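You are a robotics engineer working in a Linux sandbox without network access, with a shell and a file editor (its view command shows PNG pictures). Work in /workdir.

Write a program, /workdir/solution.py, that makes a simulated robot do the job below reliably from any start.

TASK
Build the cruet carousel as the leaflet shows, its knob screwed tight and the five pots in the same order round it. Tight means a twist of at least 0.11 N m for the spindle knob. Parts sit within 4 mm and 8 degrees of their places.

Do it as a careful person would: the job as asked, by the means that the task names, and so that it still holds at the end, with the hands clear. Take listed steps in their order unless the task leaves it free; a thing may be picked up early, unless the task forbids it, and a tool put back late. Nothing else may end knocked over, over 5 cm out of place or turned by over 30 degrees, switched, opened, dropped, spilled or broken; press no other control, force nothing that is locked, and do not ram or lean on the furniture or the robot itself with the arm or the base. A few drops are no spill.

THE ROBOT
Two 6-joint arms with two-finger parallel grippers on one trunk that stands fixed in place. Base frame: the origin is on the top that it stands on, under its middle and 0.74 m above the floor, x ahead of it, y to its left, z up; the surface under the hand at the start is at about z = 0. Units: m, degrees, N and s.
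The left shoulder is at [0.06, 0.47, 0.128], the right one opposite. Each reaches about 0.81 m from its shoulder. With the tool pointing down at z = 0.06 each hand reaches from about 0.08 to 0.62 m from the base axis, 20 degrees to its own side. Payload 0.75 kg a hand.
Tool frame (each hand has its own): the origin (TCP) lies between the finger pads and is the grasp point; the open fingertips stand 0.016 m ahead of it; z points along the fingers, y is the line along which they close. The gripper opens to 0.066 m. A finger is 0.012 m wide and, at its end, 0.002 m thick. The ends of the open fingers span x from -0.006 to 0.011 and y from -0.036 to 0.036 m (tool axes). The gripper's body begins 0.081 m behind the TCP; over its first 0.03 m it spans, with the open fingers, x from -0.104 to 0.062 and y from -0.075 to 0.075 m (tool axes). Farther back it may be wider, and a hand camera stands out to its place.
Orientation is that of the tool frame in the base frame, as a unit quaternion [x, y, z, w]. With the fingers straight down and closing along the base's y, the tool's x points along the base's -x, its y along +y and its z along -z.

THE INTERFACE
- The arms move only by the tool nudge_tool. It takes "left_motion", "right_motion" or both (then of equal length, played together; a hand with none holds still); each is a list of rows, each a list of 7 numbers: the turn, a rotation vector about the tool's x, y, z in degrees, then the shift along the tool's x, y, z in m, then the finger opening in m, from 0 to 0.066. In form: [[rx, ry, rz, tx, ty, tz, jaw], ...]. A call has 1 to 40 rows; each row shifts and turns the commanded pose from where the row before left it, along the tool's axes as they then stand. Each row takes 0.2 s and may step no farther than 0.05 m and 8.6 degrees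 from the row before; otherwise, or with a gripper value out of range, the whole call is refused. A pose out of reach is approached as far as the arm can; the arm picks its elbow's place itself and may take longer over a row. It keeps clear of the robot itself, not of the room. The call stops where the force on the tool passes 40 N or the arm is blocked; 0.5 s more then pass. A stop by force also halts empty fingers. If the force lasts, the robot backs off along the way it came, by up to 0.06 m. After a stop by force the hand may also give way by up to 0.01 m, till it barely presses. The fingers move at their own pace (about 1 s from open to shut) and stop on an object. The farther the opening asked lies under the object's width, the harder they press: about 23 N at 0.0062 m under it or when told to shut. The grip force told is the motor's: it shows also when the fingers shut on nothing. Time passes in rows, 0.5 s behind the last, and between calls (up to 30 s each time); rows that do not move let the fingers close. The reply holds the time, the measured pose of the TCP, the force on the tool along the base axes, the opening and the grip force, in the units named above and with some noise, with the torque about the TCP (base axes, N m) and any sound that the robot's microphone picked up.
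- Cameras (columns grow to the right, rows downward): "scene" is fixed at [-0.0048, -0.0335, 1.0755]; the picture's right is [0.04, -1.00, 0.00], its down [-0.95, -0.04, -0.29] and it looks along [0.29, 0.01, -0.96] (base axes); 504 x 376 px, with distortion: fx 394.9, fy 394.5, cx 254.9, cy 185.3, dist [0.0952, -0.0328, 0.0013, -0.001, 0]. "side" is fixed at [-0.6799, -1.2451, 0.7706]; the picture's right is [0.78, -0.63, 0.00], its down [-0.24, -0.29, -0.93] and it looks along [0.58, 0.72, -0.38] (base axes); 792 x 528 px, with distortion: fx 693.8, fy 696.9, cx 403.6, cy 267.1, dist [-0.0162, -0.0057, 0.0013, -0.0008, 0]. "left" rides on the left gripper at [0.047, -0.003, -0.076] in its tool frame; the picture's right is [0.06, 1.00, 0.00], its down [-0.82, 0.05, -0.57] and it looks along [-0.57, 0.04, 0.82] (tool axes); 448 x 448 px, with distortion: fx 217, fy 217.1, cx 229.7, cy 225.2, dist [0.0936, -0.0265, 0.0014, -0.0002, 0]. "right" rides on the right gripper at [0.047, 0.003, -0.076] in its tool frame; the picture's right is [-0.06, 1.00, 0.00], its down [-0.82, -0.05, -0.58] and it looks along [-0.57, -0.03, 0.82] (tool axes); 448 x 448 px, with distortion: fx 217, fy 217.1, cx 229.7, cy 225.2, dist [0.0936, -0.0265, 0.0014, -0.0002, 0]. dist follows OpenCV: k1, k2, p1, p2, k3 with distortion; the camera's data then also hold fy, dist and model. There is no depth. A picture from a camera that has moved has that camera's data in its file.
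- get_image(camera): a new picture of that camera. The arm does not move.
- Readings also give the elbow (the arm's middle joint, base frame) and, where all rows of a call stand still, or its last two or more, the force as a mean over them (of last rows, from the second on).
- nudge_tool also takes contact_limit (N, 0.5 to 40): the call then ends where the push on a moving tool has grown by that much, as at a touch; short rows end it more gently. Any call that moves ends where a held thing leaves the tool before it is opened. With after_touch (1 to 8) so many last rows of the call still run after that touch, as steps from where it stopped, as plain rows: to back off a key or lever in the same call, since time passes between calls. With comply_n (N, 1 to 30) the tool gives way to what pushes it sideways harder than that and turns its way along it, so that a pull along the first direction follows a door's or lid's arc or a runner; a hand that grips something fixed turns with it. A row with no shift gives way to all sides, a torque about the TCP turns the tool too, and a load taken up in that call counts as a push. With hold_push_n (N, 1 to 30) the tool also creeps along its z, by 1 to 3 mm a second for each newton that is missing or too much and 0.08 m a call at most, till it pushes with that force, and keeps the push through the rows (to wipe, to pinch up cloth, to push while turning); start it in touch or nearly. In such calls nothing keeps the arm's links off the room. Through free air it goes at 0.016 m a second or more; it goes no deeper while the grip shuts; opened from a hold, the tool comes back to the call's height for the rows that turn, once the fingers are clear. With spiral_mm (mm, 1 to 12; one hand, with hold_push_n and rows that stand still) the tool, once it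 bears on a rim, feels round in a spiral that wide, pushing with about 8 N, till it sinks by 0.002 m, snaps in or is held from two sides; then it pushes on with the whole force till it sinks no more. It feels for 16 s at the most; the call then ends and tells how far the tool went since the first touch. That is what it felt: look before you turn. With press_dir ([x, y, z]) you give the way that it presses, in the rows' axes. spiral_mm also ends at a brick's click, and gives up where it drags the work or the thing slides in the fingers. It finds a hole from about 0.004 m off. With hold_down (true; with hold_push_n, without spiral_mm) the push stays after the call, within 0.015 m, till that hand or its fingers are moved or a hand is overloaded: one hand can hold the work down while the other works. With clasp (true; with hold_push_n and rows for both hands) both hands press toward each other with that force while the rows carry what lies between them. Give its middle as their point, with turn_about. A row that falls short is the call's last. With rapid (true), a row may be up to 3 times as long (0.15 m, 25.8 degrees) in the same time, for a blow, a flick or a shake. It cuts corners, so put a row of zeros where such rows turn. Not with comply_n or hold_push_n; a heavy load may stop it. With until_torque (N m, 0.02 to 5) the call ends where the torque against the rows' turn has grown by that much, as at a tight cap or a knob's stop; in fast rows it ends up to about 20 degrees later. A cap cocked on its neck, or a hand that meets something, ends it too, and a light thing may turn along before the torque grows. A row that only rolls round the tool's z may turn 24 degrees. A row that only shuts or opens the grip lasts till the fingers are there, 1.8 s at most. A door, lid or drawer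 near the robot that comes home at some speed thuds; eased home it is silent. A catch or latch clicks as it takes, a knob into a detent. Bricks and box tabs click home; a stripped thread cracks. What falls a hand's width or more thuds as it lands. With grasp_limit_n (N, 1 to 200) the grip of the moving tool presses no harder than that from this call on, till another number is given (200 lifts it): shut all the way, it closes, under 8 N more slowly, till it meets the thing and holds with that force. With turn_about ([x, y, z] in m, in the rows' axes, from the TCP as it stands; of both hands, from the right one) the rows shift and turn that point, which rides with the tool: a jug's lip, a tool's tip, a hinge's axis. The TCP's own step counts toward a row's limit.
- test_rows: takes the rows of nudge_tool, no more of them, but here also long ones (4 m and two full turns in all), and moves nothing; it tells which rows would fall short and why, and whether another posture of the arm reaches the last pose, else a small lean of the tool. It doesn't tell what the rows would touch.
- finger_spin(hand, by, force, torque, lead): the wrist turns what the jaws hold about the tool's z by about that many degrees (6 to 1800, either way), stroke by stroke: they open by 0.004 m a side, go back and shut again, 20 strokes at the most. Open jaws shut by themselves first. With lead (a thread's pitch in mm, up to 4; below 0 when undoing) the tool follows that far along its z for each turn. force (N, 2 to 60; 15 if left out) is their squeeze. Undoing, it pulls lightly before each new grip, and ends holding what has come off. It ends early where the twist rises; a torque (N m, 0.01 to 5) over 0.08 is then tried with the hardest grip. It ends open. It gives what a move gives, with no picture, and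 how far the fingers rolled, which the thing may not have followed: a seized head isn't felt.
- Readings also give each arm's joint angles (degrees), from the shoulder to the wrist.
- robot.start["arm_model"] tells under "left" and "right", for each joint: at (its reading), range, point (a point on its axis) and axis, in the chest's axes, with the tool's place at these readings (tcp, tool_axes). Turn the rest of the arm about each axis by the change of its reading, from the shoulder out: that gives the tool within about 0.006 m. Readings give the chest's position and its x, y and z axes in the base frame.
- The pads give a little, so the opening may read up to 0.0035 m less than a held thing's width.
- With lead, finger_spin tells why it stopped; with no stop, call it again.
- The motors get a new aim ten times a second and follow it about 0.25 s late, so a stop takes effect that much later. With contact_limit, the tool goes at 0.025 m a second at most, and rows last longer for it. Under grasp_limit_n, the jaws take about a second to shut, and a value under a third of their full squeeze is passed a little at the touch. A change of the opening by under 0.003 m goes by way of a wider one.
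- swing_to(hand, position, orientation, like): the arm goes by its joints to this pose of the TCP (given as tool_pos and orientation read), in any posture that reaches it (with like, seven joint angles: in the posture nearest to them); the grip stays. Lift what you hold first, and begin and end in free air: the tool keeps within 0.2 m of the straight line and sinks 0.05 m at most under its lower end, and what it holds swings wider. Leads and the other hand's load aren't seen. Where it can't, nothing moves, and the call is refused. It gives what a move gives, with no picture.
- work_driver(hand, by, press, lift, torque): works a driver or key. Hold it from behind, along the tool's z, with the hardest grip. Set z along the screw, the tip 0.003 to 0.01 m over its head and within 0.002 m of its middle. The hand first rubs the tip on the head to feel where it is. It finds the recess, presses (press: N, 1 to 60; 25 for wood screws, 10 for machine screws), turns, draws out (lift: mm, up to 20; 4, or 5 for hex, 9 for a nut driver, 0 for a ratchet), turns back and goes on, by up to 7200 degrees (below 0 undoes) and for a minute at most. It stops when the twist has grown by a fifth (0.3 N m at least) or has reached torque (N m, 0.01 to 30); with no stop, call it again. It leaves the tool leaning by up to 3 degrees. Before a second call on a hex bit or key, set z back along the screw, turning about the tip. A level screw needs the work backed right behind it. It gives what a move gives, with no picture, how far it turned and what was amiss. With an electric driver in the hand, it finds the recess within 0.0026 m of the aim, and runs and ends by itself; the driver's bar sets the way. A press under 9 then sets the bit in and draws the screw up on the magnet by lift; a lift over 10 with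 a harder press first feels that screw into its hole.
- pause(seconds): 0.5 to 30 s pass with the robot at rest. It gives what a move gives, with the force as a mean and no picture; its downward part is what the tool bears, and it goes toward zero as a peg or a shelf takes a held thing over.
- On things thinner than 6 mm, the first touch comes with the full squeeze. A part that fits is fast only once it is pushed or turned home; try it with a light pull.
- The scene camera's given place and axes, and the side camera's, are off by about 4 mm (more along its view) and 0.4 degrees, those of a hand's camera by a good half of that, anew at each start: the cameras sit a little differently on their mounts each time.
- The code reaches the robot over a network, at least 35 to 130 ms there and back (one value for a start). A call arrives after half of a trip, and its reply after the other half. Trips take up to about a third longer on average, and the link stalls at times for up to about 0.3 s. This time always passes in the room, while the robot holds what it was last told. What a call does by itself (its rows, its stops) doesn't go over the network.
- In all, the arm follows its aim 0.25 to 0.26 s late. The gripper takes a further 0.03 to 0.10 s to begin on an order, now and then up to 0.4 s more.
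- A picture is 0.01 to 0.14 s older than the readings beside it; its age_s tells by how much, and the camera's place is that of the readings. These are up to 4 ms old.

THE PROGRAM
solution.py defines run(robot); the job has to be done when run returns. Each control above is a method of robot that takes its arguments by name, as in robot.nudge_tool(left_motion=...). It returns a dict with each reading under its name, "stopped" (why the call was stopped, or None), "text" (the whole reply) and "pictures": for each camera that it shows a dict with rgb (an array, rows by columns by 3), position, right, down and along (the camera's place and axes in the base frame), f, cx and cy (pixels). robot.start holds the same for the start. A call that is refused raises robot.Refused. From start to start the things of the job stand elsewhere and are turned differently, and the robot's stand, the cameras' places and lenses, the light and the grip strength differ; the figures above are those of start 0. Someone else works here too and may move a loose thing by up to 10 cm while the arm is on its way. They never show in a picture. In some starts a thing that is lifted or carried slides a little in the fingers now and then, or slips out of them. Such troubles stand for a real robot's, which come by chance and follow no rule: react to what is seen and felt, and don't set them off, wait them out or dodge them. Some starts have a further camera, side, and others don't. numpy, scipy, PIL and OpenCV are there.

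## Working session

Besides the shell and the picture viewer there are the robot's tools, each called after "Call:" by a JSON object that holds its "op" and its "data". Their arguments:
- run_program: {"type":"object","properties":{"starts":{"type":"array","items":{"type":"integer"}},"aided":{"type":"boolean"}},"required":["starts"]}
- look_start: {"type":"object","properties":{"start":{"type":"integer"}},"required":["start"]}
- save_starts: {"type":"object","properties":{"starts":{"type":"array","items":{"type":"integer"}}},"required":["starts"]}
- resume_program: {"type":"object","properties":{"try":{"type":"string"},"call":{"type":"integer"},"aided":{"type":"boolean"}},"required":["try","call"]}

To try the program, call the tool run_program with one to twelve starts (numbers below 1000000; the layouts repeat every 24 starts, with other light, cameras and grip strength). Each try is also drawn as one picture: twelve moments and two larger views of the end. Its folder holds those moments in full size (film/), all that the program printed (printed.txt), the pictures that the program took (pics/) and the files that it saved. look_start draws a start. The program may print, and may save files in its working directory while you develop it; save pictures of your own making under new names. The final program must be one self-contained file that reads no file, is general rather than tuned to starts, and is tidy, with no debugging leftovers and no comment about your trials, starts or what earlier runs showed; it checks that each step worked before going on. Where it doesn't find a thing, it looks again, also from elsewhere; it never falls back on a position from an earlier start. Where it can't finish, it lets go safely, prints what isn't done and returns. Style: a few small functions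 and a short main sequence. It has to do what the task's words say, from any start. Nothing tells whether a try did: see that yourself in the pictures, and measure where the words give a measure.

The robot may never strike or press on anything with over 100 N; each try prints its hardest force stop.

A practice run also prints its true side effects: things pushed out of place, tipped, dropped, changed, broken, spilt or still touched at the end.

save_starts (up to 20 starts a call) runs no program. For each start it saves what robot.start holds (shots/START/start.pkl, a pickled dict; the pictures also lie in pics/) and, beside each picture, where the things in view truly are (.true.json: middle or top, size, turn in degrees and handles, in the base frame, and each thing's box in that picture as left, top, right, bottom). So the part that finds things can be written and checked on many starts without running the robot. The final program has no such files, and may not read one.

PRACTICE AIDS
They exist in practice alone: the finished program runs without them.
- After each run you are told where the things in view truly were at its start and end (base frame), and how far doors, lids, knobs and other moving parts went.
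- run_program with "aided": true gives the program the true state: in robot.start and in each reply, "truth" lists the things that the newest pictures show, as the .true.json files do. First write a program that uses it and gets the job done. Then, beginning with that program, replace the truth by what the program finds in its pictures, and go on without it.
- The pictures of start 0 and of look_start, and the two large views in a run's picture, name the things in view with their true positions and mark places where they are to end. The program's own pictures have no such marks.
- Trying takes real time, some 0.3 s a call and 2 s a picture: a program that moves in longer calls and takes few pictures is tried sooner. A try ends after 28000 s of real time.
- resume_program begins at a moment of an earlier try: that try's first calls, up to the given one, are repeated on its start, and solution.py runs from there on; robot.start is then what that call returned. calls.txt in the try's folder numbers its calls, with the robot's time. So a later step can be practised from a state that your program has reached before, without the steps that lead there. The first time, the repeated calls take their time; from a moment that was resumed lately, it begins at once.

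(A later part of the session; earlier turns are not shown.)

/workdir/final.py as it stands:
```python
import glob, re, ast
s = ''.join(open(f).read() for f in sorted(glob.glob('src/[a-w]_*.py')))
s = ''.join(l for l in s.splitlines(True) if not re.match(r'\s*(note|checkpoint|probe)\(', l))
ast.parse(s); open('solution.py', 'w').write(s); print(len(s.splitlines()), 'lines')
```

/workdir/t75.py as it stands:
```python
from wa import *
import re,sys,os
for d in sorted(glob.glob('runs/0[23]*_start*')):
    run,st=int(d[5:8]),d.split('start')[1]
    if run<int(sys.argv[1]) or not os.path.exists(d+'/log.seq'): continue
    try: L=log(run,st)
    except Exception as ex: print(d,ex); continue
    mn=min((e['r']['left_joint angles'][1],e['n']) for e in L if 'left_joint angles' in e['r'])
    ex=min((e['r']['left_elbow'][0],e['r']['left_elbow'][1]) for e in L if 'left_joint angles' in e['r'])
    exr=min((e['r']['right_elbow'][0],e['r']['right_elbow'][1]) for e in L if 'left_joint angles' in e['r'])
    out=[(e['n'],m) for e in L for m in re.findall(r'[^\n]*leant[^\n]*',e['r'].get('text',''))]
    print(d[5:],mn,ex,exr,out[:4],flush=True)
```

Call:
{"op": "run_program", "data": {"starts": [211,232,239,220,217,199,200,201,203,204,205,206]}}

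```text
start 211: the program ran to its end; ended at 728 s after 404 calls; force stops 0; side effects: none; picture: runs/035_start211/film.png
truly, at the start (base frame, m): cruet stand base middle [0.353, 0.052, 0.051], turned -100.0 degrees; roller middle [0.029, 0.211, 0.012], turned -11.0 degrees; roller middle [0.203, 0.179, 0.012], turned -150.0 degrees; roller middle [0.414, 0.341, 0.017], turned 174.0 degrees; roller middle [0.336, 0.227, 0.017], turned -148.0 degrees; roller middle [0.184, -0.02, 0.012], turned -82.0 degrees; roller middle [0.077, 0.06, 0.012], turned -42.0 degrees; cruet platter middle [0.361, -0.225, 0.028], turned -90.0 degrees; soy cruet middle [0.436, 0.429, 0.048], turned -90.0 degrees; vinegar cruet middle [0.55, 0.3, 0.043], turned 31.0 degrees; salt shaker middle [0.482, 0.552, 0.032], turned -142.0 degrees; pepper shaker middle [0.335, 0.429, 0.037], turned -46.0 degrees; chilli pot middle [0.247, 0.376, 0.028], turned 132.0 degrees; chilli pot lid middle [0.056, -0.234, 0.014], turned 163.0 degrees; spindle knob middle [0.19, -0.325, 0.019], turned 120.0 degrees; platter tray middle [0.321, -0.225, 0.006], turned -90.0 degrees
truly, at the end (base frame, m): cruet stand base middle [0.345, 0.052, 0.051], turned -105.0 degrees; roller middle [0.274, 0.032, 0.032], turned -165.0 degrees; roller middle [0.416, 0.071, 0.032], turned -165.0 degrees; roller middle [0.292, 0.104, 0.032], turned 136.0 degrees; roller middle [0.364, 0.123, 0.032], turned -104.0 degrees; roller middle [0.398, -0.001, 0.032], turned 136.0 degrees; roller middle [0.327, -0.02, 0.032], turned -105.0 degrees; cruet platter middle [0.345, 0.052, 0.067], turned -81.0 degrees; soy cruet middle [0.378, -0.014, 0.093], turned -130.0 degrees; vinegar cruet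 middle [0.42, 0.062, 0.093], turned -56.0 degrees; salt shaker middle [0.293, 0.0, 0.082], turned 55.0 degrees; pepper shaker middle [0.279, 0.087, 0.082], turned 123.0 degrees; chilli pot middle [0.358, 0.124, 0.073], turned -147.0 degrees; chilli pot lid middle [0.357, 0.123, 0.103], turned 91.0 degrees; spindle knob middle [0.345, 0.052, 0.105], turned 31.0 degrees; roller tray middle [0.321, 0.345, 0.013], turned -90.0 degrees
The carousel is built.

start 232: the program ran to its end; ended at 734 s after 414 calls; force stops 0; side effects: none; picture: runs/035_start232/film.png
truly, at the start (base frame, m): cruet stand base middle [0.356, 0.005, 0.051], turned 6.0 degrees; roller middle [0.191, 0.487, 0.012], turned 26.0 degrees; roller middle [0.004, 0.334, 0.012], turned -110.0 degrees; roller middle [0.083, 0.208, 0.012], turned 14.0 degrees; roller middle [0.547, 0.303, 0.012], turned 168.0 degrees; roller middle [0.098, 0.081, 0.012], turned -143.0 degrees; roller middle [0.324, 0.205, 0.017], turned -82.0 degrees; cruet platter middle [0.361, -0.275, 0.028], turned -90.0 degrees; soy cruet middle [0.436, 0.379, 0.048], turned -90.0 degrees; vinegar cruet middle [0.398, 0.29, 0.048], turned -164.0 degrees; salt shaker middle [0.508, 0.441, 0.032], turned -110.0 degrees; pepper shaker middle [0.326, 0.283, 0.037], turned 179.0 degrees; chilli pot middle [0.129, -0.033, 0.023], turned -72.0 degrees; chilli pot lid middle [0.072, -0.172, 0.014], turned 141.0 degrees; spindle knob middle [-0.013, -0.244, 0.014], turned -85.0 degrees; roller tray middle [0.321, 0.295, 0.013], turned -90.0 degrees
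truly, at the end (base frame, m): cruet stand base middle [0.36, 0.006, 0.051], turned 8.0 degrees; roller middle [0.315, 0.065, 0.032], turned -52.0 degrees; roller middle [0.332, -0.062, 0.032], turned 68.0 degrees; roller middle [0.433, 0.016, 0.032], turned -172.0 degrees; roller middle [0.388, 0.075, 0.032], turned -112.0 degrees; roller middle [0.287, -0.003, 0.032], turned -172.0 degrees; cruet platter middle [0.36, 0.006, 0.067], turned -60.0 degrees; soy cruet middle [0.329, -0.063, 0.093], turned -151.0 degrees; vinegar cruet middle [0.413, -0.044, 0.093], turned 159.0 degrees; salt shaker middle [0.286, 0.015, 0.082], turned 50.0 degrees; pepper shaker middle [0.345, 0.079, 0.082], turned -63.0 degrees; chilli pot middle [0.423, 0.043, 0.073], turned 18.0 degrees; chilli pot lid middle [0.422, 0.043, 0.103], turned -117.0 degrees; spindle knob middle [0.36, 0.006, 0.105], turned -127.0 degrees
The carousel is built.

start 239: the program ran to its end; ended at 733 s after 387 calls; force stops 0; side effects: none; picture: runs/035_start239/film.png
truly, at the start (base frame, m): cruet stand base middle [0.283, -0.005, 0.051], turned -176.0 degrees; roller middle [0.496, 0.414, 0.017], turned 156.0 degrees; roller middle [0.166, 0.275, 0.012], turned -22.0 degrees; roller middle [0.475, -0.015, 0.012], turned -124.0 degrees; roller middle [0.412, 0.419, 0.017], turned -176.0 degrees; roller middle [0.383, 0.49, 0.012], turned 127.0 degrees; roller middle [0.278, 0.196, 0.017], turned -18.0 degrees; cruet platter middle [0.411, -0.275, 0.028], turned -90.0 degrees; soy cruet middle [0.618, 0.259, 0.043], turned 89.0 degrees; vinegar cruet middle [0.297, 0.341, 0.048], turned 136.0 degrees; salt shaker middle [0.361, 0.189, 0.037], turned 101.0 degrees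; pepper shaker middle [0.691, 0.359, 0.032], turned -99.0 degrees; chilli pot middle [0.396, 0.297, 0.028], turned 11.0 degrees; chilli pot lid middle [0.257, -0.238, 0.019], turned 22.0 degrees; spindle knob middle [0.158, -0.164, 0.014], turned 155.0 degrees; platter tray middle [0.371, -0.275, 0.006], turned -90.0 degrees
truly, at the end (base frame, m): cruet stand base middle [0.281, -0.007, 0.051], turned -176.0 degrees; roller middle [0.208, -0.012, 0.032], turned -176.0 degrees; roller middle [0.323, -0.069, 0.032], turned -56.0 degrees; roller middle [0.314, 0.059, 0.032], turned -116.0 degrees; roller middle [0.24, 0.054, 0.032], turned 124.0 degrees; roller middle [0.355, -0.003, 0.032], turned 4.0 degrees; cruet platter middle [0.281, -0.008, 0.067], turned -55.0 degrees; soy cruet middle [0.259, -0.078, 0.093], turned 21.0 degrees; vinegar cruet middle [0.339, -0.051, 0.093], turned 170.0 degrees; salt shaker middle [0.207, -0.007, 0.082], turned -57.0 degrees; pepper shaker middle [0.259, 0.062, 0.082], turned -5.0 degrees; chilli pot middle [0.341, 0.035, 0.073], turned 94.0 degrees; chilli pot lid middle [0.34, 0.035, 0.103], turned 22.0 degrees; spindle knob middle [0.281, -0.007, 0.105], turned 135.0 degrees
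The carousel is built.

start 220: the program ran to its end; ended at 688 s after 370 calls; force stops 0; side effects: none; picture: runs/035_start220/film.png
truly, at the start (base frame, m): cruet stand base middle [0.367, 0.069, 0.051], turned -86.0 degrees; roller middle [0.32, 0.443, 0.017], turned -61.0 degrees; roller middle [0.216, 0.04, 0.012], turned 98.0 degrees; roller middle [0.099, 0.189, 0.012], turned -126.0 degrees; roller middle [0.333, 0.378, 0.017], turned 26.0 degrees; roller middle [0.192, 0.1, 0.012], turned 151.0 degrees; roller middle [0.361, 0.281, 0.017], turned 11.0 degrees; cruet platter middle [0.361, -0.225, 0.028], turned -90.0 degrees; soy cruet middle [0.405, 0.36, 0.048], turned -92.0 degrees; vinegar cruet middle [0.247, 0.325, 0.048], turned -11.0 degrees; salt shaker middle [0.581, 0.326, 0.032], turned 84.0 degrees; pepper shaker middle [0.314, 0.534, 0.032], turned 10.0 degrees; chilli pot middle [0.115, 0.015, 0.023], turned 109.0 degrees; chilli pot lid middle [0.045, -0.208, 0.014], turned 32.0 degrees; spindle knob middle [0.196, 0.168, 0.014], turned 86.0 degrees; platter tray middle [0.321, -0.225, 0.006], turned -90.0 degrees
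truly, at the end (base frame, m): cruet stand base middle [0.365, 0.07, 0.051], turned -88.0 degrees; roller middle [0.3, 0.104, 0.032], turned 152.0 degrees; roller middle [0.368, -0.003, 0.032], turned -87.0 degrees; roller middle [0.427, 0.109, 0.032], turned 32.0 degrees; roller middle [0.362, 0.144, 0.032], turned -88.0 degrees; roller middle [0.431, 0.035, 0.032], turned 153.0 degrees; roller middle [0.303, 0.031, 0.032], turned -148.0 degrees; cruet platter middle [0.365, 0.07, 0.067], turned -87.0 degrees; soy cruet middle [0.392, 0.002, 0.093], turned -132.0 degrees; vinegar cruet middle [0.441, 0.075, 0.093], turned -23.0 degrees; salt shaker middle [0.308, 0.023, 0.082], turned -139.0 degrees; pepper shaker middle [0.304, 0.11, 0.082], turned 169.0 degrees; chilli pot middle [0.383, 0.141, 0.073], turned -129.0 degrees; chilli pot lid middle [0.384, 0.14, 0.103], turned -180.0 degrees; spindle knob middle [0.365, 0.07, 0.105], turned 98.0 degrees; roller tray middle [0.321, 0.345, 0.013], turned -90.0 degrees
The carousel is built.

start 217: the program ran to its end; ended at 823 s after 431 calls; force stops 0; side effects: none; picture: runs/035_start217/film.png
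truly, at the start (base frame, m): cruet stand base middle [0.304, -0.045, 0.051], turned -94.0 degrees; roller middle [0.31, 0.267, 0.017], turned -105.0 degrees; roller middle [0.444, 0.041, 0.012], turned 160.0 degrees; roller middle [0.378, 0.36, 0.017], turned 100.0 degrees; roller middle [0.154, 0.073, 0.012], turned 102.0 degrees; roller middle [0.246, 0.169, 0.017], turned -123.0 degrees; roller middle [0.099, 0.16, 0.012], turned -133.0 degrees; cruet platter middle [0.352, -0.359, 0.028], turned -88.0 degrees; soy cruet middle [0.347, 0.199, 0.048], turned -174.0 degrees; vinegar cruet middle [0.599, 0.262, 0.043], turned 69.0 degrees; salt shaker middle [0.526, 0.205, 0.032], turned -93.0 degrees; pepper shaker middle [0.232, 0.465, 0.032], turned -96.0 degrees; chilli pot middle [0.369, 0.291, 0.028], turned -16.0 degrees; chilli pot lid middle [0.185, -0.355, 0.019], turned 116.0 degrees; spindle knob middle [0.104, 0.01, 0.014], turned -49.0 degrees; platter tray middle [0.312, -0.361, 0.006], turned -88.0 degrees
truly, at the end (base frame, m): cruet stand base middle [0.301, -0.041, 0.051], turned -98.0 degrees; roller middle [0.369, -0.014, 0.032], turned 22.0 degrees; roller middle [0.233, -0.069, 0.032], turned -158.0 degrees; roller middle [0.311, 0.032, 0.032], turned -97.0 degrees; roller middle [0.359, -0.086, 0.032], turned -38.0 degrees; roller middle [0.291, -0.114, 0.032], turned 82.0 degrees; roller middle [0.242, 0.004, 0.032], turned 142.0 degrees; cruet platter middle [0.301, -0.041, 0.067], turned -53.0 degrees; soy cruet middle [0.278, -0.11, 0.093], turned 157.0 degrees; vinegar cruet middle [0.363, -0.083, 0.093], turned 23.0 degrees; salt shaker middle [0.228, -0.041, 0.082], turned 148.0 degrees; pepper shaker middle [0.278, 0.029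, 0.082], turned -17.0 degrees; chilli pot middle [0.361, 0.004, 0.073], turned 68.0 degrees; chilli pot lid middle [0.361, 0.004, 0.103], turned 21.0 degrees; spindle knob middle [0.301, -0.041, 0.105], turned -33.0 degrees; platter tray middle [0.312, -0.361, 0.006], turned -88.0 degrees
The carousel is built.

start 199: the program ran to its end; ended at 633 s after 360 calls; force stops 0; side effects: none; picture: runs/035_start199/film.png
truly, at the start (base frame, m): cruet stand base middle [0.393, 0.051, 0.051], turned -88.0 degrees; roller middle [0.357, 0.328, 0.017], turned -180.0 degrees; roller middle [0.25, -0.001, 0.012], turned 6.0 degrees; roller middle [0.143, 0.088, 0.012], turned 118.0 degrees; roller middle [0.234, 0.52, 0.012], turned 28.0 degrees; roller middle [0.148, 0.266, 0.012], turned 7.0 degrees; roller middle [0.201, 0.118, 0.012], turned -68.0 degrees; cruet platter middle [0.411, -0.225, 0.028], turned -90.0 degrees; soy cruet middle [0.483, 0.413, 0.048], turned -19.0 degrees; vinegar cruet middle [0.56, 0.329, 0.043], turned -19.0 degrees; salt shaker middle [0.522, 0.563, 0.032], turned -40.0 degrees; pepper shaker middle [0.366, 0.403, 0.037], turned 41.0 degrees; chilli pot middle [0.417, 0.253, 0.028], turned 12.0 degrees; chilli pot lid middle [0.079, -0.217, 0.014], turned -153.0 degrees; spindle knob middle [0.179, 0.019, 0.014], turned 4.0 degrees; platter tray middle [0.371, -0.225, 0.006], turned -90.0 degrees
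truly, at the end (base frame, m): cruet stand base middle [0.393, 0.054, 0.051], turned -87.0 degrees; roller middle [0.389, 0.128, 0.032], turned -85.0 degrees; roller middle [0.398, -0.019, 0.032], turned -87.0 degrees; roller middle [0.454, 0.095, 0.032], turned -147.0 degrees; roller middle [0.327, 0.087, 0.032], turned 153.0 degrees; roller middle [0.46, 0.021, 0.032], turned 155.0 degrees; roller middle [0.332, 0.013, 0.032], turned -147.0 degrees; cruet platter middle [0.393, 0.055, 0.067], turned -44.0 degrees; soy cruet middle [0.383, -0.02, 0.093], turned -80.0 degrees; vinegar cruet middle [0.46, 0.022, 0.093], turned -48.0 degrees; salt shaker middle [0.32, 0.043, 0.082], turned 130.0 degrees; pepper shaker middle [0.358, 0.12, 0.082], turned 136.0 degrees; chilli pot middle [0.444, 0.108, 0.073], turned 88.0 degrees; chilli pot lid middle [0.444, 0.108, 0.103], turned -19.0 degrees; spindle knob middle [0.393, 0.054, 0.105], turned 25.0 degrees; roller tray middle [0.371, 0.345, 0.013], turned -90.0 degrees
The carousel is built.

start 200: the program ran to its end; ended at 762 s after 393 calls; force stops 0; side effects: none; picture: runs/035_start200/film.png
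truly, at the start (base frame, m): cruet stand base middle [0.198, 0.007, 0.051], turned 82.0 degrees; roller middle [0.303, 0.23, 0.017], turned -78.0 degrees; roller middle [0.092, 0.156, 0.012], turned -95.0 degrees; roller middle [0.43, -0.059, 0.012], turned -10.0 degrees; roller middle [0.077, 0.213, 0.012], turned -125.0 degrees; roller middle [0.254, 0.477, 0.012], turned 41.0 degrees; roller middle [0.191, 0.273, 0.017], turned -169.0 degrees; cruet platter middle [0.361, -0.275, 0.028], turned -90.0 degrees; soy cruet middle [0.25, 0.408, 0.048], turned 78.0 degrees; vinegar cruet middle [0.392, 0.086, 0.043], turned 132.0 degrees; salt shaker middle [0.364, 0.371, 0.037], turned 38.0 degrees; pepper shaker middle [0.541, 0.307, 0.032], turned -30.0 degrees; chilli pot middle [0.369, 0.202, 0.028], turned -104.0 degrees; chilli pot lid middle [0.08, -0.325, 0.014], turned 82.0 degrees; spindle knob middle [0.184, -0.273, 0.019], turned 6.0 degrees; cruet carousel leaflet middle [0.601, 0.006, 0.133], turned -88.0 degrees
truly, at the end (base frame, m): cruet stand base middle [0.198, 0.009, 0.051], turned 82.0 degrees; roller middle [0.255, -0.036, 0.032], turned -38.0 degrees; roller middle [0.187, -0.064, 0.032], turned 83.0 degrees; roller middle [0.139, 0.054, 0.032], turned 142.0 degrees; roller middle [0.208, 0.082, 0.032], turned 81.0 degrees; roller middle [0.266, 0.036, 0.032], turned -158.0 degrees; cruet platter middle [0.198, 0.009, 0.067], turned -34.0 degrees; soy cruet middle [0.199, -0.066, 0.093], turned -78.0 degrees; vinegar cruet middle [0.267, -0.011, 0.093], turned 150.0 degrees; salt shaker middle [0.127, -0.016, 0.082], turned -106.0 degrees; pepper shaker middle [0.153, 0.068, 0.082], turned 133.0 degrees; chilli pot middle [0.239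, 0.07, 0.073], turned 18.0 degrees; chilli pot lid middle [0.24, 0.07, 0.103], turned -69.0 degrees; spindle knob middle [0.198, 0.009, 0.105], turned 88.0 degrees
The carousel is built.

start 201: the program ran to its end; ended at 678 s after 378 calls; force stops 0; side effects: none; picture: runs/035_start201/film.png
truly, at the start (base frame, m): cruet stand base middle [0.238, 0.033, 0.051], turned 92.0 degrees; roller middle [0.534, 0.384, 0.012], turned -103.0 degrees; roller middle [0.377, 0.312, 0.017], turned -103.0 degrees; roller middle [0.269, 0.49, 0.012], turned 6.0 degrees; roller middle [0.226, 0.351, 0.017], turned -63.0 degrees; roller middle [0.028, 0.181, 0.012], turned 140.0 degrees; roller middle [0.366, 0.189, 0.017], turned -48.0 degrees; cruet platter middle [0.361, -0.275, 0.028], turned -90.0 degrees; soy cruet middle [0.325, 0.381, 0.048], turned 137.0 degrees; vinegar cruet middle [0.38, 0.489, 0.043], turned -16.0 degrees; salt shaker middle [0.431, 0.389, 0.037], turned 4.0 degrees; pepper shaker middle [0.583, 0.279, 0.032], turned -39.0 degrees; chilli pot middle [0.391, -0.031, 0.023], turned -56.0 degrees; chilli pot lid middle [0.046, -0.185, 0.014], turned 5.0 degrees; spindle knob middle [0.263, -0.113, 0.014], turned 30.0 degrees; platter tray middle [0.321, -0.275, 0.006], turned -90.0 degrees
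truly, at the end (base frame, m): cruet stand base middle [0.239, 0.033, 0.051], turned 93.0 degrees; roller middle [0.235, 0.106, 0.032], turned -87.0 degrees; roller middle [0.304, 0.0, 0.032], turned -27.0 degrees; roller middle [0.3, 0.074, 0.032], turned 33.0 degrees; roller middle [0.177, -0.007, 0.032], turned -147.0 degrees; roller middle [0.243, -0.04, 0.032], turned 93.0 degrees; roller middle [0.174, 0.067, 0.032], turned 153.0 degrees; cruet platter middle [0.239, 0.033, 0.067], turned -33.0 degrees; soy cruet middle [0.244, -0.041, 0.093], turned 48.0 degrees; vinegar cruet middle [0.31, 0.013, 0.093], turned -46.0 degrees; salt shaker middle [0.171, 0.006, 0.082], turned -137.0 degrees; pepper shaker middle [0.192, 0.09, 0.082], turned 47.0 degrees; chilli pot middle [0.279, 0.094, 0.073], turned 29.0 degrees; chilli pot lid middle [0.278, 0.094, 0.103], turned -60.0 degrees; spindle knob middle [0.239, 0.033, 0.105], turned -2.0 degrees
The carousel is built.

start 203: the program ran to its end; ended at 798 s after 404 calls; force stops 0; side effects: none; picture: runs/035_start203/film.png
truly, at the start (base frame, m): cruet stand base middle [0.329, 0.019, 0.051], turned -9.0 degrees; roller middle [0.203, 0.416, 0.017], turned -118.0 degrees; roller middle [0.541, 0.355, 0.012], turned -66.0 degrees; roller middle [0.432, 0.323, 0.017], turned -170.0 degrees; roller middle [0.533, 0.275, 0.012], turned 61.0 degrees; roller middle [0.079, 0.327, 0.012], turned 118.0 degrees; roller middle [0.113, 0.278, 0.012], turned 175.0 degrees; cruet platter middle [0.361, -0.275, 0.028], turned -90.0 degrees; soy cruet middle [0.458, 0.46, 0.043], turned 143.0 degrees; vinegar cruet middle [0.263, 0.339, 0.048], turned -16.0 degrees; salt shaker middle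 [0.426, 0.374, 0.037], turned 2.0 degrees; pepper shaker middle [0.35, 0.384, 0.037], turned 52.0 degrees; chilli pot middle [0.339, 0.213, 0.028], turned -142.0 degrees; chilli pot lid middle [0.134, -0.286, 0.016], turned 123.0 degrees; spindle knob middle [0.104, -0.041, 0.014], turned 145.0 degrees; platter tray middle [0.321, -0.275, 0.006], turned -90.0 degrees
truly, at the end (base frame, m): cruet stand base middle [0.327, 0.02, 0.051], turned -11.0 degrees; roller middle [0.255, 0.033, 0.032], turned 169.0 degrees; roller middle [0.351, -0.049, 0.032], turned -70.0 degrees; roller middle [0.279, -0.037, 0.032], turned -130.0 degrees; roller middle [0.375, 0.076, 0.032], turned -131.0 degrees; cruet platter middle [0.327, 0.02, 0.067], turned -50.0 degrees; soy cruet middle [0.309, -0.051, 0.093], turned 70.0 degrees; vinegar cruet middle [0.39, -0.02, 0.093], turned 32.0 degrees; salt shaker middle [0.254, 0.015, 0.082], turned -167.0 degrees; pepper shaker middle [0.3, 0.089, 0.082], turned 157.0 degrees; chilli pot middle [0.383, 0.067, 0.073], turned -71.0 degrees; chilli pot lid middle [0.382, 0.067, 0.103], turned -90.0 degrees; spindle knob middle [0.327, 0.02, 0.105], turned 145.0 degrees
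The carousel is built.

start 204: the program ran to its end; ended at 812 s after 399 calls; force stops 0; side effects: none; picture: runs/035_start204/film.png
truly, at the start (base frame, m): cruet stand base middle [0.354, 0.037, 0.051], turned -89.0 degrees; roller middle [0.574, 0.52, 0.012], turned 103.0 degrees; roller middle [0.344, 0.461, 0.017], turned -113.0 degrees; roller middle [0.364, 0.232, 0.017], turned -179.0 degrees; roller middle [0.41, 0.301, 0.017], turned -133.0 degrees; roller middle [0.081, 0.202, 0.012], turned 3.0 degrees; roller middle [0.461, 0.185, 0.012], turned 105.0 degrees; cruet platter middle [0.411, -0.225, 0.028], turned -90.0 degrees; soy cruet middle [0.644, 0.458, 0.043], turned -53.0 degrees; vinegar cruet middle [0.605, 0.379, 0.043], turned 111.0 degrees; salt shaker middle [0.487, 0.302, 0.037], turned -95.0 degrees; pepper shaker middle [0.329, 0.382, 0.037], turned -34.0 degrees; chilli pot middle [0.153, 0.177, 0.023], turned -62.0 degrees; chilli pot lid middle [0.062, -0.226, 0.014], turned -101.0 degrees; spindle knob middle [0.138, -0.133, 0.014], turned 43.0 degrees; platter tray middle [0.371, -0.225, 0.006], turned -90.0 degrees
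truly, at the end (base frame, m): cruet stand base middle [0.351, 0.04, 0.051], turned -90.0 degrees; roller middle [0.287, 0.077, 0.032], turned -30.0 degrees; roller middle [0.352, -0.033, 0.032], turned 90.0 degrees; roller middle [0.415, 0.004, 0.032], turned 150.0 degrees; roller middle [0.287, 0.003, 0.032], turned -150.0 degrees; roller middle [0.414, 0.078, 0.032], turned 30.0 degrees; cruet platter middle [0.351, 0.041, 0.067], turned -50.0 degrees; soy cruet middle [0.332, -0.031, 0.093], turned -137.0 degrees; vinegar cruet middle [0.414, 0.003, 0.093], turned 21.0 degrees; salt shaker middle [0.277, 0.037, 0.082], turned 92.0 degrees; pepper shaker middle [0.323, 0.11, 0.082], turned 105.0 degrees; chilli pot middle [0.407, 0.088, 0.073], turned 65.0 degrees; chilli pot lid middle [0.407, 0.088, 0.103], turned 175.0 degrees; spindle knob middle [0.351, 0.04, 0.105], turned 58.0 degrees; roller tray middle [0.371, 0.345, 0.013], turned -90.0 degrees
The carousel is built.

start 205: the program ran to its end; ended at 676 s after 372 calls; force stops 0; side effects: none; picture: runs/035_start205/film.png
truly, at the start (base frame, m): cruet stand base middle [0.35, 0.015, 0.051], turned -103.0 degrees; roller middle [0.345, 0.508, 0.012], turned 47.0 degrees; roller middle [0.087, 0.039, 0.012], turned 78.0 degrees; roller middle [0.24, 0.38, 0.017], turned -171.0 degrees; roller middle [0.46, 0.469, 0.012], turned -68.0 degrees; roller middle [0.391, 0.188, 0.017], turned 44.0 degrees; roller middle [0.122, 0.211, 0.012], turned -76.0 degrees; cruet platter middle [0.334, -0.301, 0.028], turned 106.0 degrees; soy cruet middle [0.555, 0.449, 0.043], turned -141.0 degrees; vinegar cruet middle [0.329, 0.204, 0.048], turned 101.0 degrees; salt shaker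 middle [0.079, 0.12, 0.032], turned -21.0 degrees; pepper shaker middle [0.311, 0.37, 0.037], turned 145.0 degrees; chilli pot middle [0.362, 0.289, 0.028], turned 142.0 degrees; chilli pot lid middle [0.097, -0.135, 0.014], turned 13.0 degrees; spindle knob middle [0.119, -0.052, 0.014], turned 163.0 degrees; platter tray middle [0.321, -0.275, 0.006], turned -90.0 degrees
truly, at the end (base frame, m): cruet stand base middle [0.348, 0.018, 0.051], turned -101.0 degrees; roller middle [0.404, -0.031, 0.032], turned -41.0 degrees; roller middle [0.278, -0.006, 0.032], turned 19.0 degrees; roller middle [0.334, -0.056, 0.032], turned -101.0 degrees; roller middle [0.363, 0.09, 0.032], turned 79.0 degrees; roller middle [0.419, 0.042, 0.032], turned 19.0 degrees; cruet platter middle [0.349, 0.018, 0.067], turned 138.0 degrees; soy cruet middle [0.384, -0.046, 0.093], turned -159.0 degrees; vinegar cruet middle [0.42, 0.034, 0.093], turned 140.0 degrees; salt shaker middle [0.299, -0.037, 0.082], turned -35.0 degrees; pepper shaker middle [0.282, 0.047, 0.082], turned -38.0 degrees; chilli pot middle [0.356, 0.091, 0.073], turned -103.0 degrees; chilli pot lid middle [0.356, 0.091, 0.103], turned 175.0 degrees; spindle knob middle [0.348, 0.018, 0.105], turned -179.0 degrees
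The carousel is built.

start 206: the program ran to its end; ended at 870 s after 420 calls; force stops 0; side effects: none; picture: runs/035_start206/film.png
truly, at the start (base frame, m): cruet stand base middle [0.308, 0.01, 0.051], turned -90.0 degrees; roller middle [0.296, 0.121, 0.012], turned -135.0 degrees; roller middle [0.109, 0.131, 0.012], turned -71.0 degrees; roller middle [0.271, 0.335, 0.017], turned 155.0 degrees; roller middle [0.51, 0.468, 0.012], turned -120.0 degrees; roller middle [0.337, 0.174, 0.017], turned -71.0 degrees; roller middle [0.121, 0.012, 0.012], turned 160.0 degrees; cruet platter middle [0.361, -0.275, 0.028], turned -90.0 degrees; soy cruet middle [0.207, 0.362, 0.048], turned 17.0 degrees; vinegar cruet middle [0.556, 0.336, 0.043], turned -84.0 degrees; salt shaker middle [0.121, 0.208, 0.032], turned 31.0 degrees; pepper shaker middle [0.383, 0.384, 0.037], turned -174.0 degrees; chilli pot middle [0.226, 0.276, 0.028], turned -26.0 degrees; chilli pot lid middle [0.102, -0.296, 0.014], turned -38.0 degrees; spindle knob middle [0.091, -0.188, 0.014], turned 118.0 degrees; platter tray middle [0.321, -0.275, 0.006], turned -90.0 degrees
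truly, at the end (base frame, m): cruet stand base middle [0.307, 0.011, 0.051], turned -89.0 degrees; roller middle [0.372, -0.025, 0.032], turned -30.0 degrees; roller middle [0.309, -0.062, 0.032], turned -89.0 degrees; roller middle [0.306, 0.085, 0.032], turned -89.0 degrees; roller middle [0.371, 0.049, 0.032], turned -150.0 degrees; roller middle [0.244, -0.027, 0.032], turned -149.0 degrees; cruet platter middle [0.307, 0.012, 0.067], turned -50.0 degrees; soy cruet middle [0.29, -0.058, 0.093], turned 61.0 degrees; vinegar cruet middle [0.37, -0.028, 0.093], turned -108.0 degrees; salt shaker middle [0.234, 0.006, 0.082], turned -90.0 degrees; pepper shaker middle [0.279, 0.081, 0.082], turned -79.0 degrees; chilli pot middle [0.364, 0.058, 0.073], turned 133.0 degrees; chilli pot lid middle [0.364, 0.058, 0.103], turned 50.0 degrees; spindle knob middle [0.307, 0.011, 0.105], turned 102.0 degrees
The carousel is built.
```

```bash
cd /workdir; python t75.py 35; for d in runs/035_*; do echo "== $d $(grep corner $d/notes.txt)"; grep -h "TROUBLE\|STOPPED" $d/notes.txt | cut -c1-110; grep -h twist $d/notes.txt | tail -1 | cut -c1-200; done; ls runs/035_start206 | head -30; cat runs/035_start206/printed.txt | tail -5
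```

```text
035_start199 (-26.5, 143) (-0.0176, 0.4434) (-0.0043, -0.4679) []
035_start200 (-27.7, 304) (-0.0225, 0.4893) (-0.0002, -0.4698) []
035_start201 (-23.1, 203) (-0.003, 0.4716) (-0.0029, -0.4719) []
035_start203 (-23.0, 384) (-0.0031, 0.4714) (-0.0008, -0.4698) []
035_start204 (-22.6, 210) (-0.0002, 0.4703) (0.0003, -0.4694) []
035_start205 (-24.0, 94) (-0.0038, 0.4708) (-0.0054, -0.4698) []
035_start206 (-28.2, 329) (-0.0138, 0.4997) (-0.006, -0.47) []
035_start211 (-24.7, 75) (-0.0031, 0.4712) (-0.0238, -0.471) []
035_start217 (-30.9, 358) (-0.0469, 0.4738) (-0.0054, -0.4703) []
035_start220 (-24.3, 46) (-0.0039, 0.4698) (-0.0039, -0.4698) []
035_start232 (-23.8, 225) (-0.0074, 0.4559) (-0.0027, -0.4694) []
035_start239 (-23.6, 223) (-0.0056, 0.4686) (-0.0011, -0.4734) []
== runs/035_start199 #31 corner [785. 681.] [419.05 325.62]
#175 STOPPED nudge_tool stopped in row 2 (right hand): it sank and bears again, or is held from two sides; the
#244 STOPPED nudge_tool stopped in row 15 (left hand): the torque grew by the amount asked; the commanded pose
#250 twist 0.04001 [0.1, 0.1, 0.15, 0.16, 0.19, 0.16]
== runs/035_start200 #31 corner [731. 615.] [411.82 319.06]
#178 STOPPED nudge_tool stopped in row 2 (right hand): it sank and bears again, or is held from two sides; the
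#251 STOPPED nudge_tool stopped in row 13 (left hand): the torque grew by the amount asked; the commanded pose
#294 TROUBLE the soy or its place keeps moving
#257 twist 0.05007 [0.12, 0.1, 0.12, 0.16, 0.21, 0.22]
== runs/035_start201 #30 corner [737. 621.] [418.31 325.11]
#97 TROUBLE the grip on the roller did not take
#263 STOPPED nudge_tool stopped in row 17 (left hand): the torque grew by the amount asked; the commanded pose
#267 twist 0.04937 [0.18, 0.19, 0.23, 0.2]
== runs/035_start203 #29 corner [734. 624.] [415.89 320.87]
#198 STOPPED nudge_tool stopped in row 2 (right hand): it sank and bears again, or is held from two sides; the
#272 STOPPED nudge_tool stopped in row 16 (left hand): the torque grew by the amount asked; the commanded pose
#374 TROUBLE the lid does not go to its place as it is held
#276 twist 0.03053 [0.17, 0.15, 0.16, 0.17]
== runs/035_start204 #30 corner [782. 663.] [415.3  322.28]
#81 TROUBLE the roller is not where it was
#210 STOPPED nudge_tool stopped in row 2 (right hand): it sank and bears again, or is held from two sides; the
#284 STOPPED nudge_tool stopped in row 15 (left hand): the torque grew by the amount asked; the commanded pose
#289 twist 0.02096 [0.12, 0.13, 0.18, 0.17, 0.23]
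== runs/035_start205 #30 corner [731. 630.] [409.06 328.29]
#195 STOPPED nudge_tool stopped in row 2 (left hand): it sank and bears again, or is held from two sides; the 
#252 STOPPED nudge_tool stopped in row 14 (left hand): the torque grew by the amount asked; the commanded pose
#260 twist 0.0474 [0.07, 0.11, 0.11, 0.08, 0.14, 0.18, 0.16, 0.2]
== runs/035_start206 #29 corner [737. 618.] [409.49 316.01]
#59 TROUBLE the roller is not where it was
#87 TROUBLE the roller is not where it was
#298 STOPPED nudge_tool stopped in row 15 (left hand): the torque grew by the amount asked; the commanded pose
#306 twist 0.04302 [0.14, 0.12, 0.14, 0.15, 0.16, 0.14, 0.18, 0.35]
== runs/035_start211 #30 corner [734. 678.] [415.14 329.94]
#206 STOPPED nudge_tool stopped in row 2 (right hand): it sank and bears again, or is held from two sides; the
#207 STOPPED nudge_tool stopped in row 2 (right hand): it sank and bears again, or is held from two sides; the
#288 STOPPED nudge_tool stopped in row 14 (left hand): the torque grew by the amount asked; the commanded pose
#320 TROUBLE the soy is not where it was
#294 twist 0.05085 [0.06, 0.05, 0.18, 0.17, 0.18, 0.2]
== runs/035_start217 #29 corner [728. 570.] [413.49 322.31]
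#98 TROUBLE the roller is not where it was
#131 TROUBLE the roller does not go to its place as it is held
#159 TROUBLE the roller is not where it was
#180 TROUBLE the roller is not where it was
#308 STOPPED nudge_tool stopped in row 13 (right hand): the torque grew by the amount asked; the commanded pos
#314 twist 0.04005 [0.08, 0.11, 0.15, 0.15, 0.17, 0.19]
== runs/035_start220 #30 corner [731. 666.] [417.19 328.14]
#173 STOPPED nudge_tool stopped in row 2 (right hand): it sank and bears again, or is held from two sides; the
#194 STOPPED nudge_tool stopped in row 2 (left hand): it sank and bears again, or is held from two sides; the 
#253 STOPPED nudge_tool stopped in row 15 (left hand): the torque grew by the amount asked; the commanded pose
#257 twist 0.03546 [0.14, 0.16, 0.19, 0.19]
== runs/035_start232 #31 corner [725. 615.] [413.04 324.72]
#84 TROUBLE the roller has been moved
#123 TROUBLE the roller has been moved
#285 STOPPED nudge_tool stopped in row 13 (left hand): the torque grew by the amount asked; the commanded pose
#293 twist 0.08805 [0.03, 0.02, 0.05, 0.1, 0.17, 0.16, 0.13, 0.22]
== runs/035_start239 #31 corner [779. 603.] [413.56 316.88]
#269 STOPPED nudge_tool stopped in row 15 (right hand): the torque grew by the amount asked; the commanded pos
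#276 twist 0.0655 [0.1, 0.12, 0.15, 0.18, 0.16, 0.13, 0.23]
calls.txt
ckpt_106_roller.pkl
ckpt_122_roller.pkl
ckpt_137_roller.pkl
ckpt_151_roller.pkl
ckpt_169_roller.pkl
ckpt_186_roller.pkl
ckpt_204_platter.pkl
ckpt_229_knob.pkl
ckpt_247_knob.pkl
ckpt_309_vinegar.pkl
ckpt_328_soy.pkl
ckpt_345_pepper.pkl
ckpt_361_salt.pkl
ckpt_377_chilli.pkl
ckpt_392_lid.pkl
ckpt_412_end.pkl
ckpt_55_roller.pkl
ckpt_59_roller.pkl
ckpt_84_roller.pkl
ckpt_87_roller.pkl
ckpt_89_roller.pkl
film
film.png
log.seq
notes.txt
pics
printed.txt
solution.py
The carousel is built.
```

```bash
cd /workdir && cp -r src old/src_1516 && python final.py && cat src/a_geom.py && sed -n 1,150p src/f_find.py
```

```text
2264 lines
"""Builds the cruet carousel: six rollers, the platter, the knob, five pots and the lid.

Poses are 4 x 4 matrices in the base frame, lengths are in m unless a table says mm.
Every part is round; its own z is its axis.
"""
from copy import copy
from dataclasses import dataclass, replace
from functools import cached_property
from itertools import product

import cv2
import numpy as np
from scipy.ndimage import gaussian_filter1d, map_coordinates
from scipy.optimize import least_squares
from scipy.spatial.transform import Rotation

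MM, DEG = 1e-3, np.pi / 180
X, Y, Z = range(3)
UP = np.array([0.0, 0.0, 1.0])
inv, norm = np.linalg.inv, np.linalg.norm


class Failed(Exception):
    """A step did not work; the text tells why."""


class Stuck(Failed):
    """Trying again would not help."""


# ---------------------------------------------------------------- geometry

def shift(x=0.0, y=0.0, z=0.0):
    x, y, z = np.broadcast_arrays(x, y, z)
    pose = np.tile(np.eye(4), x.shape + (1, 1))
    pose[..., :3, 3] = np.stack([x, y, z], -1)
    return pose


def rot(axis, angle):
    pose = np.tile(np.eye(4), np.shape(angle) + (1, 1))
    i, j = (axis + 1) % 3, (axis + 2) % 3
    pose[..., i, i] = pose[..., j, j] = np.cos(angle)
    pose[..., j, i], pose[..., i, j] = np.sin(angle), -np.sin(angle)
    return pose


def moved(pose, change):
    """The pose turned about its own origin by change[:3] and shifted by change[3:]."""
    change = np.asarray(change, float)
    out = np.array(np.broadcast_to(pose, np.broadcast_shapes(pose.shape, change.shape[:-1] + (4, 4))))
    out[..., :3, :3] = Rotation.from_rotvec(change[..., :3]).as_matrix() @ pose[..., :3, :3]
    out[..., :3, 3] += change[..., 3:]
    return out


def difference(a, b):
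    """The change that moves pose b to pose a."""
    turn = Rotation.from_matrix(a[..., :3, :3] @ b[..., :3, :3].swapaxes(-1, -2)).as_rotvec()
    return np.concatenate([turn, a[..., :3, 3] - b[..., :3, 3]], -1)


def turn_between(a, b):
    """The least rotation vector that takes direction a to direction b."""
    axis = np.cross(a, b)
    sine = norm(axis, axis=-1, keepdims=True)
    return axis / np.maximum(sine, 1e-9) * np.arctan2(sine, np.sum(a * b, -1, keepdims=True))


def apply(pose, points):
    return points @ pose[..., :3, :3].swapaxes(-1, -2) + pose[..., None, :3, 3]


def around(count):
    return np.arange(count) * 2 * np.pi / count


def heading(pose, axis=X):
    return np.arctan2(pose[1, axis], pose[0, axis])


def level(pose, height):
    return shift(*pose[:2, 3], height) @ rot(Z, heading(pose))


def apart(a, b):
    """Level distance between two poses."""
    return norm(a[..., :2, 3] - b[..., :2, 3], axis=-1)


# ---------------------------------------------------------------- the arms' kinematics

SHOULDER = {'left': (0.06, 0.47, 0.128), 'right': (0.06, -0.47, 0.128)}
READING_SIGN = {'left': np.array([-1, 1, 1, -1, 1, -1]), 'right': np.ones(6)}
RISE, CRANK, FOREARM, HAND = 0.3, 0.06, 0.3, 0.2
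UPPER_ARM, STRAIGHT = np.hypot(RISE, CRANK), np.arctan2(CRANK, RISE)
JOINT_MIN = np.array([-165, -45, 30, -150, 15, -165]) * DEG       # the elbow is not to swing far behind the shoulder
JOINT_MAX = np.array([165, 65, 168, 150, 120, 165]) * DEG
DOWN = rot(Y, np.pi)


def links(shoulder, q):
    """The frames of the upper arm, the forearm and the tool."""
    q = np.moveaxis(q, -1, 0)
    upper = shift(*shoulder) @ rot(Z, q[0]) @ rot(Y, q[1])
    fore = upper @ shift(CRANK, 0, RISE) @ rot(Y, q[2])
    tool = fore @ shift(z=FOREARM) @ rot(Z, q[3]) @ rot(Y, q[4]) @ rot(Z, q[5]) @ shift(z=HAND)
    return upper, fore, tool


def tool_at(shoulder, q):
    return links(shoulder, q)[2]


def joints_for(shoulder, tool, stretch=False):
    """Joint angles for tool poses, NaN where out of reach; with stretch, as far as the arm goes."""
    wrist = tool[..., :3, 3] - HAND * tool[..., :3, Z] - shoulder
    cosine = (np.sum(wrist ** 2, -1) - UPPER_ARM ** 2 - FOREARM ** 2) / (2 * UPPER_ARM * FOREARM)
    bend = np.arccos(np.clip(cosine, -1, np.cos(JOINT_MIN[2] - STRAIGHT + 1e-3) if stretch else 1))
    waist = np.arctan2(wrist[..., Y], wrist[..., X])
    pitch = (np.arctan2(norm(wrist[..., :2], axis=-1), wrist[..., Z])
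             - np.arctan2(FOREARM * np.sin(bend), UPPER_ARM + FOREARM * np.cos(bend)))
    m = rot(Y, -pitch - bend) @ rot(Z, -waist) @ tool
    q = np.stack([waist, pitch - STRAIGHT, bend + STRAIGHT, np.arctan2(m[..., 1, 2], m[..., 0, 2]),
                  np.arccos(np.clip(m[..., 2, 2], -1, 1)), np.arctan2(m[..., 2, 1], -m[..., 2, 0])], -1)
    return np.where(in_range(q)[..., None], q, np.nan)


def in_range(q):
    return np.all((q >= JOINT_MIN) & (q <= JOINT_MAX), -1)


def levers(q):
    """How far the arm reaches out beyond each joint: a measure of the weight that the joint bears."""
    q = np.moveaxis(q, -1, 0)
    hand = HAND * (np.sin(q[1] + q[2]) * np.cos(q[4]) + np.cos(q[1] + q[2]) * np.sin(q[4]) * np.cos(q[3]))
    fore = FOREARM * np.sin(q[1] + q[2]) + 0.4 * hand
    sideways = HAND * np.sin(q[1] + q[2]) * np.sin(q[4]) * np.sin(q[3])
    return np.stack([0 * hand, UPPER_ARM * np.sin(q[1] + STRAIGHT) + 0.6 * fore, fore, -sideways, hand, 0 * hand], -1)


# ---------------------------------------------------------------- finding the big things from above

CELL = 3 * MM
TABLE = np.stack(np.meshgrid(np.arange(-0.12, 0.78, CELL), np.arange(-0.6, 0.68, CELL), 0.0, indexing='ij'), -1)[:, :, 0]
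TABLE_SIZE = np.array([0.85, 1.2])
TRAYS = 'roller tray', 'platter tray'


def frame(length, width, z=0, count=6):
    """Points round a rectangle."""
    corners = np.array([(1, 1, 0), (-1, 1, 0), (-1, -1, 0), (1, -1, 0)]) * (length / 2, width / 2, 0) + (0, 0, z)
    return np.linspace(corners, np.roll(corners, -1, 0), count, endpoint=False).reshape(-1, 3) * MM


def sheet(margin):
    """Points round the leaflet's face."""
    return apply(rot(Y, -62 * DEG) @ shift(151 * MM), frame(297 + 2 * margin, 420 + 2 * margin))


TRAY_RIM = Layer([np.vstack([lathe((12, 0), (12, 12), count=16, x=x, y=y) for x in (-153, 153) for y in (-128, 128)])],
                 'brass', step=6)
CRADLE_POSTS = Layer([apply(shift(x * MM, y * MM) @ rot(Z, np.pi / 2), piece) for x, y in CRADLES for piece in fork(0, 5, 16, 26)],
                     'light', -1)
FORK_POSTS = [block(21.5, 14.6, z - 2.7, z + 2.7, 3.25) for z in (-10, 10)]      # in the frame of their roller
PERCHES = np.array([shift(-13 * MM, 0, 3.5 * MM * way) @ rot(Y, 50 * DEG * way) for way in (1, -1)])    # its wheel on one of them
CRADLE_TOPS = np.c_[CRADLES, np.full(len(CRADLES), 16)] * MM


def anywhere(view, cue, inside, outside, turns=(0,), away_from=(), by=0.24):
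    """The pose on the table at which the cue is highest on the inside points against the outside points."""
    places = TABLE[40:-30:5, 30:-30:5].reshape(-1, 3)
    for pose in away_from:
        places = places[norm(places - pose[:3, 3], axis=1) > by]
    cue = cv2.GaussianBlur(cue, (0, 0), 1.5)
    return max((best_of(view, shift(*places.T) @ rot(Z, turn * DEG), cue, inside, outside) for turn in turns),
               key=lambda pair: pair[1])[0]


def fit_flat(view, layers, guess, reaches):
    return fit(view, layers, guess, [1e-4, 1e-4, 5 * DEG, 0.02, 0.02, 1e-4], reaches)


def find_leaflet(view):
    table = np.median(sample(view.cues['light'], view.pixels(TABLE[60:-60:9, 60:-60:9])))
    poses = [anywhere(view, cue, sheet(-12), sheet(18), range(-30, 31, 6))
             for cue in (np.clip(view.cues['light'] - table, -0.05, 0.25), view.cues['blue'])]
    return max((fit_flat(view, [Layer([sheet(0)], 'blue', step=4)], pose, (8, 5, 3)) for pose in poses),
               key=lambda found: found.support).pose


def find_edge(view, axis, least):
    """Where along the axis the light table ends before a darker wall; the least value if that does not show."""
    line = np.linspace((0, -0.45, 0), (0, 0.55, 0), 80) if axis == X else np.linspace((0.15, 0, 0), (0.7, 0, 0), 80)
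    outward = np.eye(3)[axis]
    poses = shift(*np.outer(outward, least + np.arange(-0.03, 0.15, CELL)))
    pose, score = best_of(view, poses, view.cues['light'], line - 5 * MM * outward, line + 5 * MM * outward)
    return pose[axis, 3] if score > 0.1 else least


def find_trays(view):
    """The poses of the tray with the cradles and of the other one."""
    poses = []
    for _ in TRAYS:
        pose = anywhere(view, view.cues['brass'], frame(300, 250, 5), frame(360, 310), range(-90, 90, 9), poses)
        poses.append(fit_flat(view, [TRAY_RIM], pose, (10, 6, 3)).pose)
    ways = np.array([pose @ rot(Z, turn) for pose in poses for turn in around(2)])
    dark = -cv2.erode(view.cues['light'], np.ones((5, 5)))
    pose, _ = best_of(view, ways, dark, CRADLE_TOPS, np.vstack([CRADLE_TOPS + (side, 0, 0) for side in (-0.03, 0.03)]))
    return pose, max(poses, key=lambda other: apart(other, pose))


def find_disc(view, kind, height):
    """The pose of the base or the platter, anywhere at that height; None if it does not show."""
    cue, radius, top = ('teal', 100, 17.6) if kind == 'base' else ('wood', 110, 6)
    inside, outside = lathe((radius - 9, top), (radius / 2, top), count=16), lathe((radius + 13, 0))
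    tried = []
    for _ in range(6):
        tried.append(anywhere(view, view.cues[cue], inside + height * UP, outside + height * UP, away_from=tried, by=0.04))
        found = FITTERS[kind](view, shift(z=height) @ tried[-1], half=0.016)
        if found.good:
            return level(found.pose, height)
    return None


# ---------------------------------------------------------------- finding the small parts with a hand's camera

@dataclass
class Paint:
    """How a part stands out: by a sum of log red, green and blue beyond a least value, on a band round its axis (mm)."""
    weights: tuple
    least: float
    contrast: float
    radius: float
    height: float
    sure: float = 0.5               # the score from which its outline is believed
    blue: tuple = (-0.35, 0.4)      # the range of its log blue over green
    tries: int = 2                  # how many spots in a picture are tested for it


PAINTS = {
    'vinegar': Paint((0, 1, -1), 0.65, 0.1, 18, 58, blue=(-9, -0.35)),
    'soy': Paint((-0.3, 0, 1.3), -9, 0.22, 18, 58, sure=0.45),
    'salt': Paint((-1, 0, 1), 0.22, 0.06, 21.3, 52, blue=(0.18, 9)),
    'pepper': Paint((-0.7, 1, -0.3), 0.08, 0.012, 21.3, 52, blue=(-0.4, 0.18)),
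    'chilli': Paint((1, -1.5, 0.5), 0.3, 0.1, 21, 45, sure=0.55),
    'lid': Paint((1, -1.5, 0.5), 0.3, 0.1, 17, 10, sure=0.55),
    'knob': Paint((-0.4, -0.6, 0), 0.1, 0.12, 14, 27, sure=0.62, tries=8),
    'roller': Paint((-0.3, 0, 1.3), -9, 0.16, 12, 0, sure=0.33, tries=6),
}


def floor_at(world, points):
    """The height of whatever a loose part would rest on there."""
    height = np.zeros(points.shape[:-1])
    for thing in world.all(*TRAYS, 'base', 'platter'):
        pose, size = thing.solids[0]
        top = pose[Z, 3] + size[3] - (6 * MM if thing.kind == 'platter' else 0)
        inside = distance((pose, size), points * (1, 1, 0) + pose[Z, 3] * UP) < 0
        height = np.where(inside, np.maximum(height, top), height)
    return height


def on_table(world, points, margin):
    return np.all(np.abs(points[..., :2] - world.corner + TABLE_SIZE / 2) < TABLE_SIZE / 2 - margin, -1)


def tint(view, floor):
    """The picture's log colours less those of the bare table."""
    inner = np.s_[40:-50:5, 50:-50:5]
    bare = view.pixels(TABLE[inner][floor[inner] == 0])
    u, v = bare[view.shows(bare)].astype(int).T
    colours = view.cues['any']
    return colours - np.median(colours[v, u] if len(u) > 20 else colours[view.free > 0], 0)


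def spots(world, view, paint, cue, floor):
    """The places on the table at which the cue stands out most as a spot of the paint's size."""
    lift = max(paint.height - 8, 16) * MM * UP
    points = TABLE + floor[..., None] * UP + lift
    near = (np.abs(TABLE - view.pose[:3, 3]).max(-1) < 0.45) & on_table(world, TABLE, 0.01)
    rings = apply(world.one('platter').pose, np.vstack([lathe((26.5, 11), x=x, y=y) for x, y in RING_PLACES]))
    view = view.copy()
    view.hide_balls(rings, np.zeros(len(rings)))
    pixels = np.full(floor.shape + (2,), -1, np.float32)
    pixels[near] = view.pixels(points[near])
    shown = cv2.remap(view.free, pixels, None, cv2.INTER_NEAREST) & (norm(points - view.pose[:3, 3], axis=-1) < 0.45)
    cue = cv2.dilate(np.where(shown, cv2.remap(cue, pixels, None, cv2.INTER_LINEAR), -9), np.ones((3, 3))) * shown
    share, total = (cv2.GaussianBlur(np.float32(a), (0, 0), 0.5 * paint.radius * MM / CELL) for a in (shown, cue))
```

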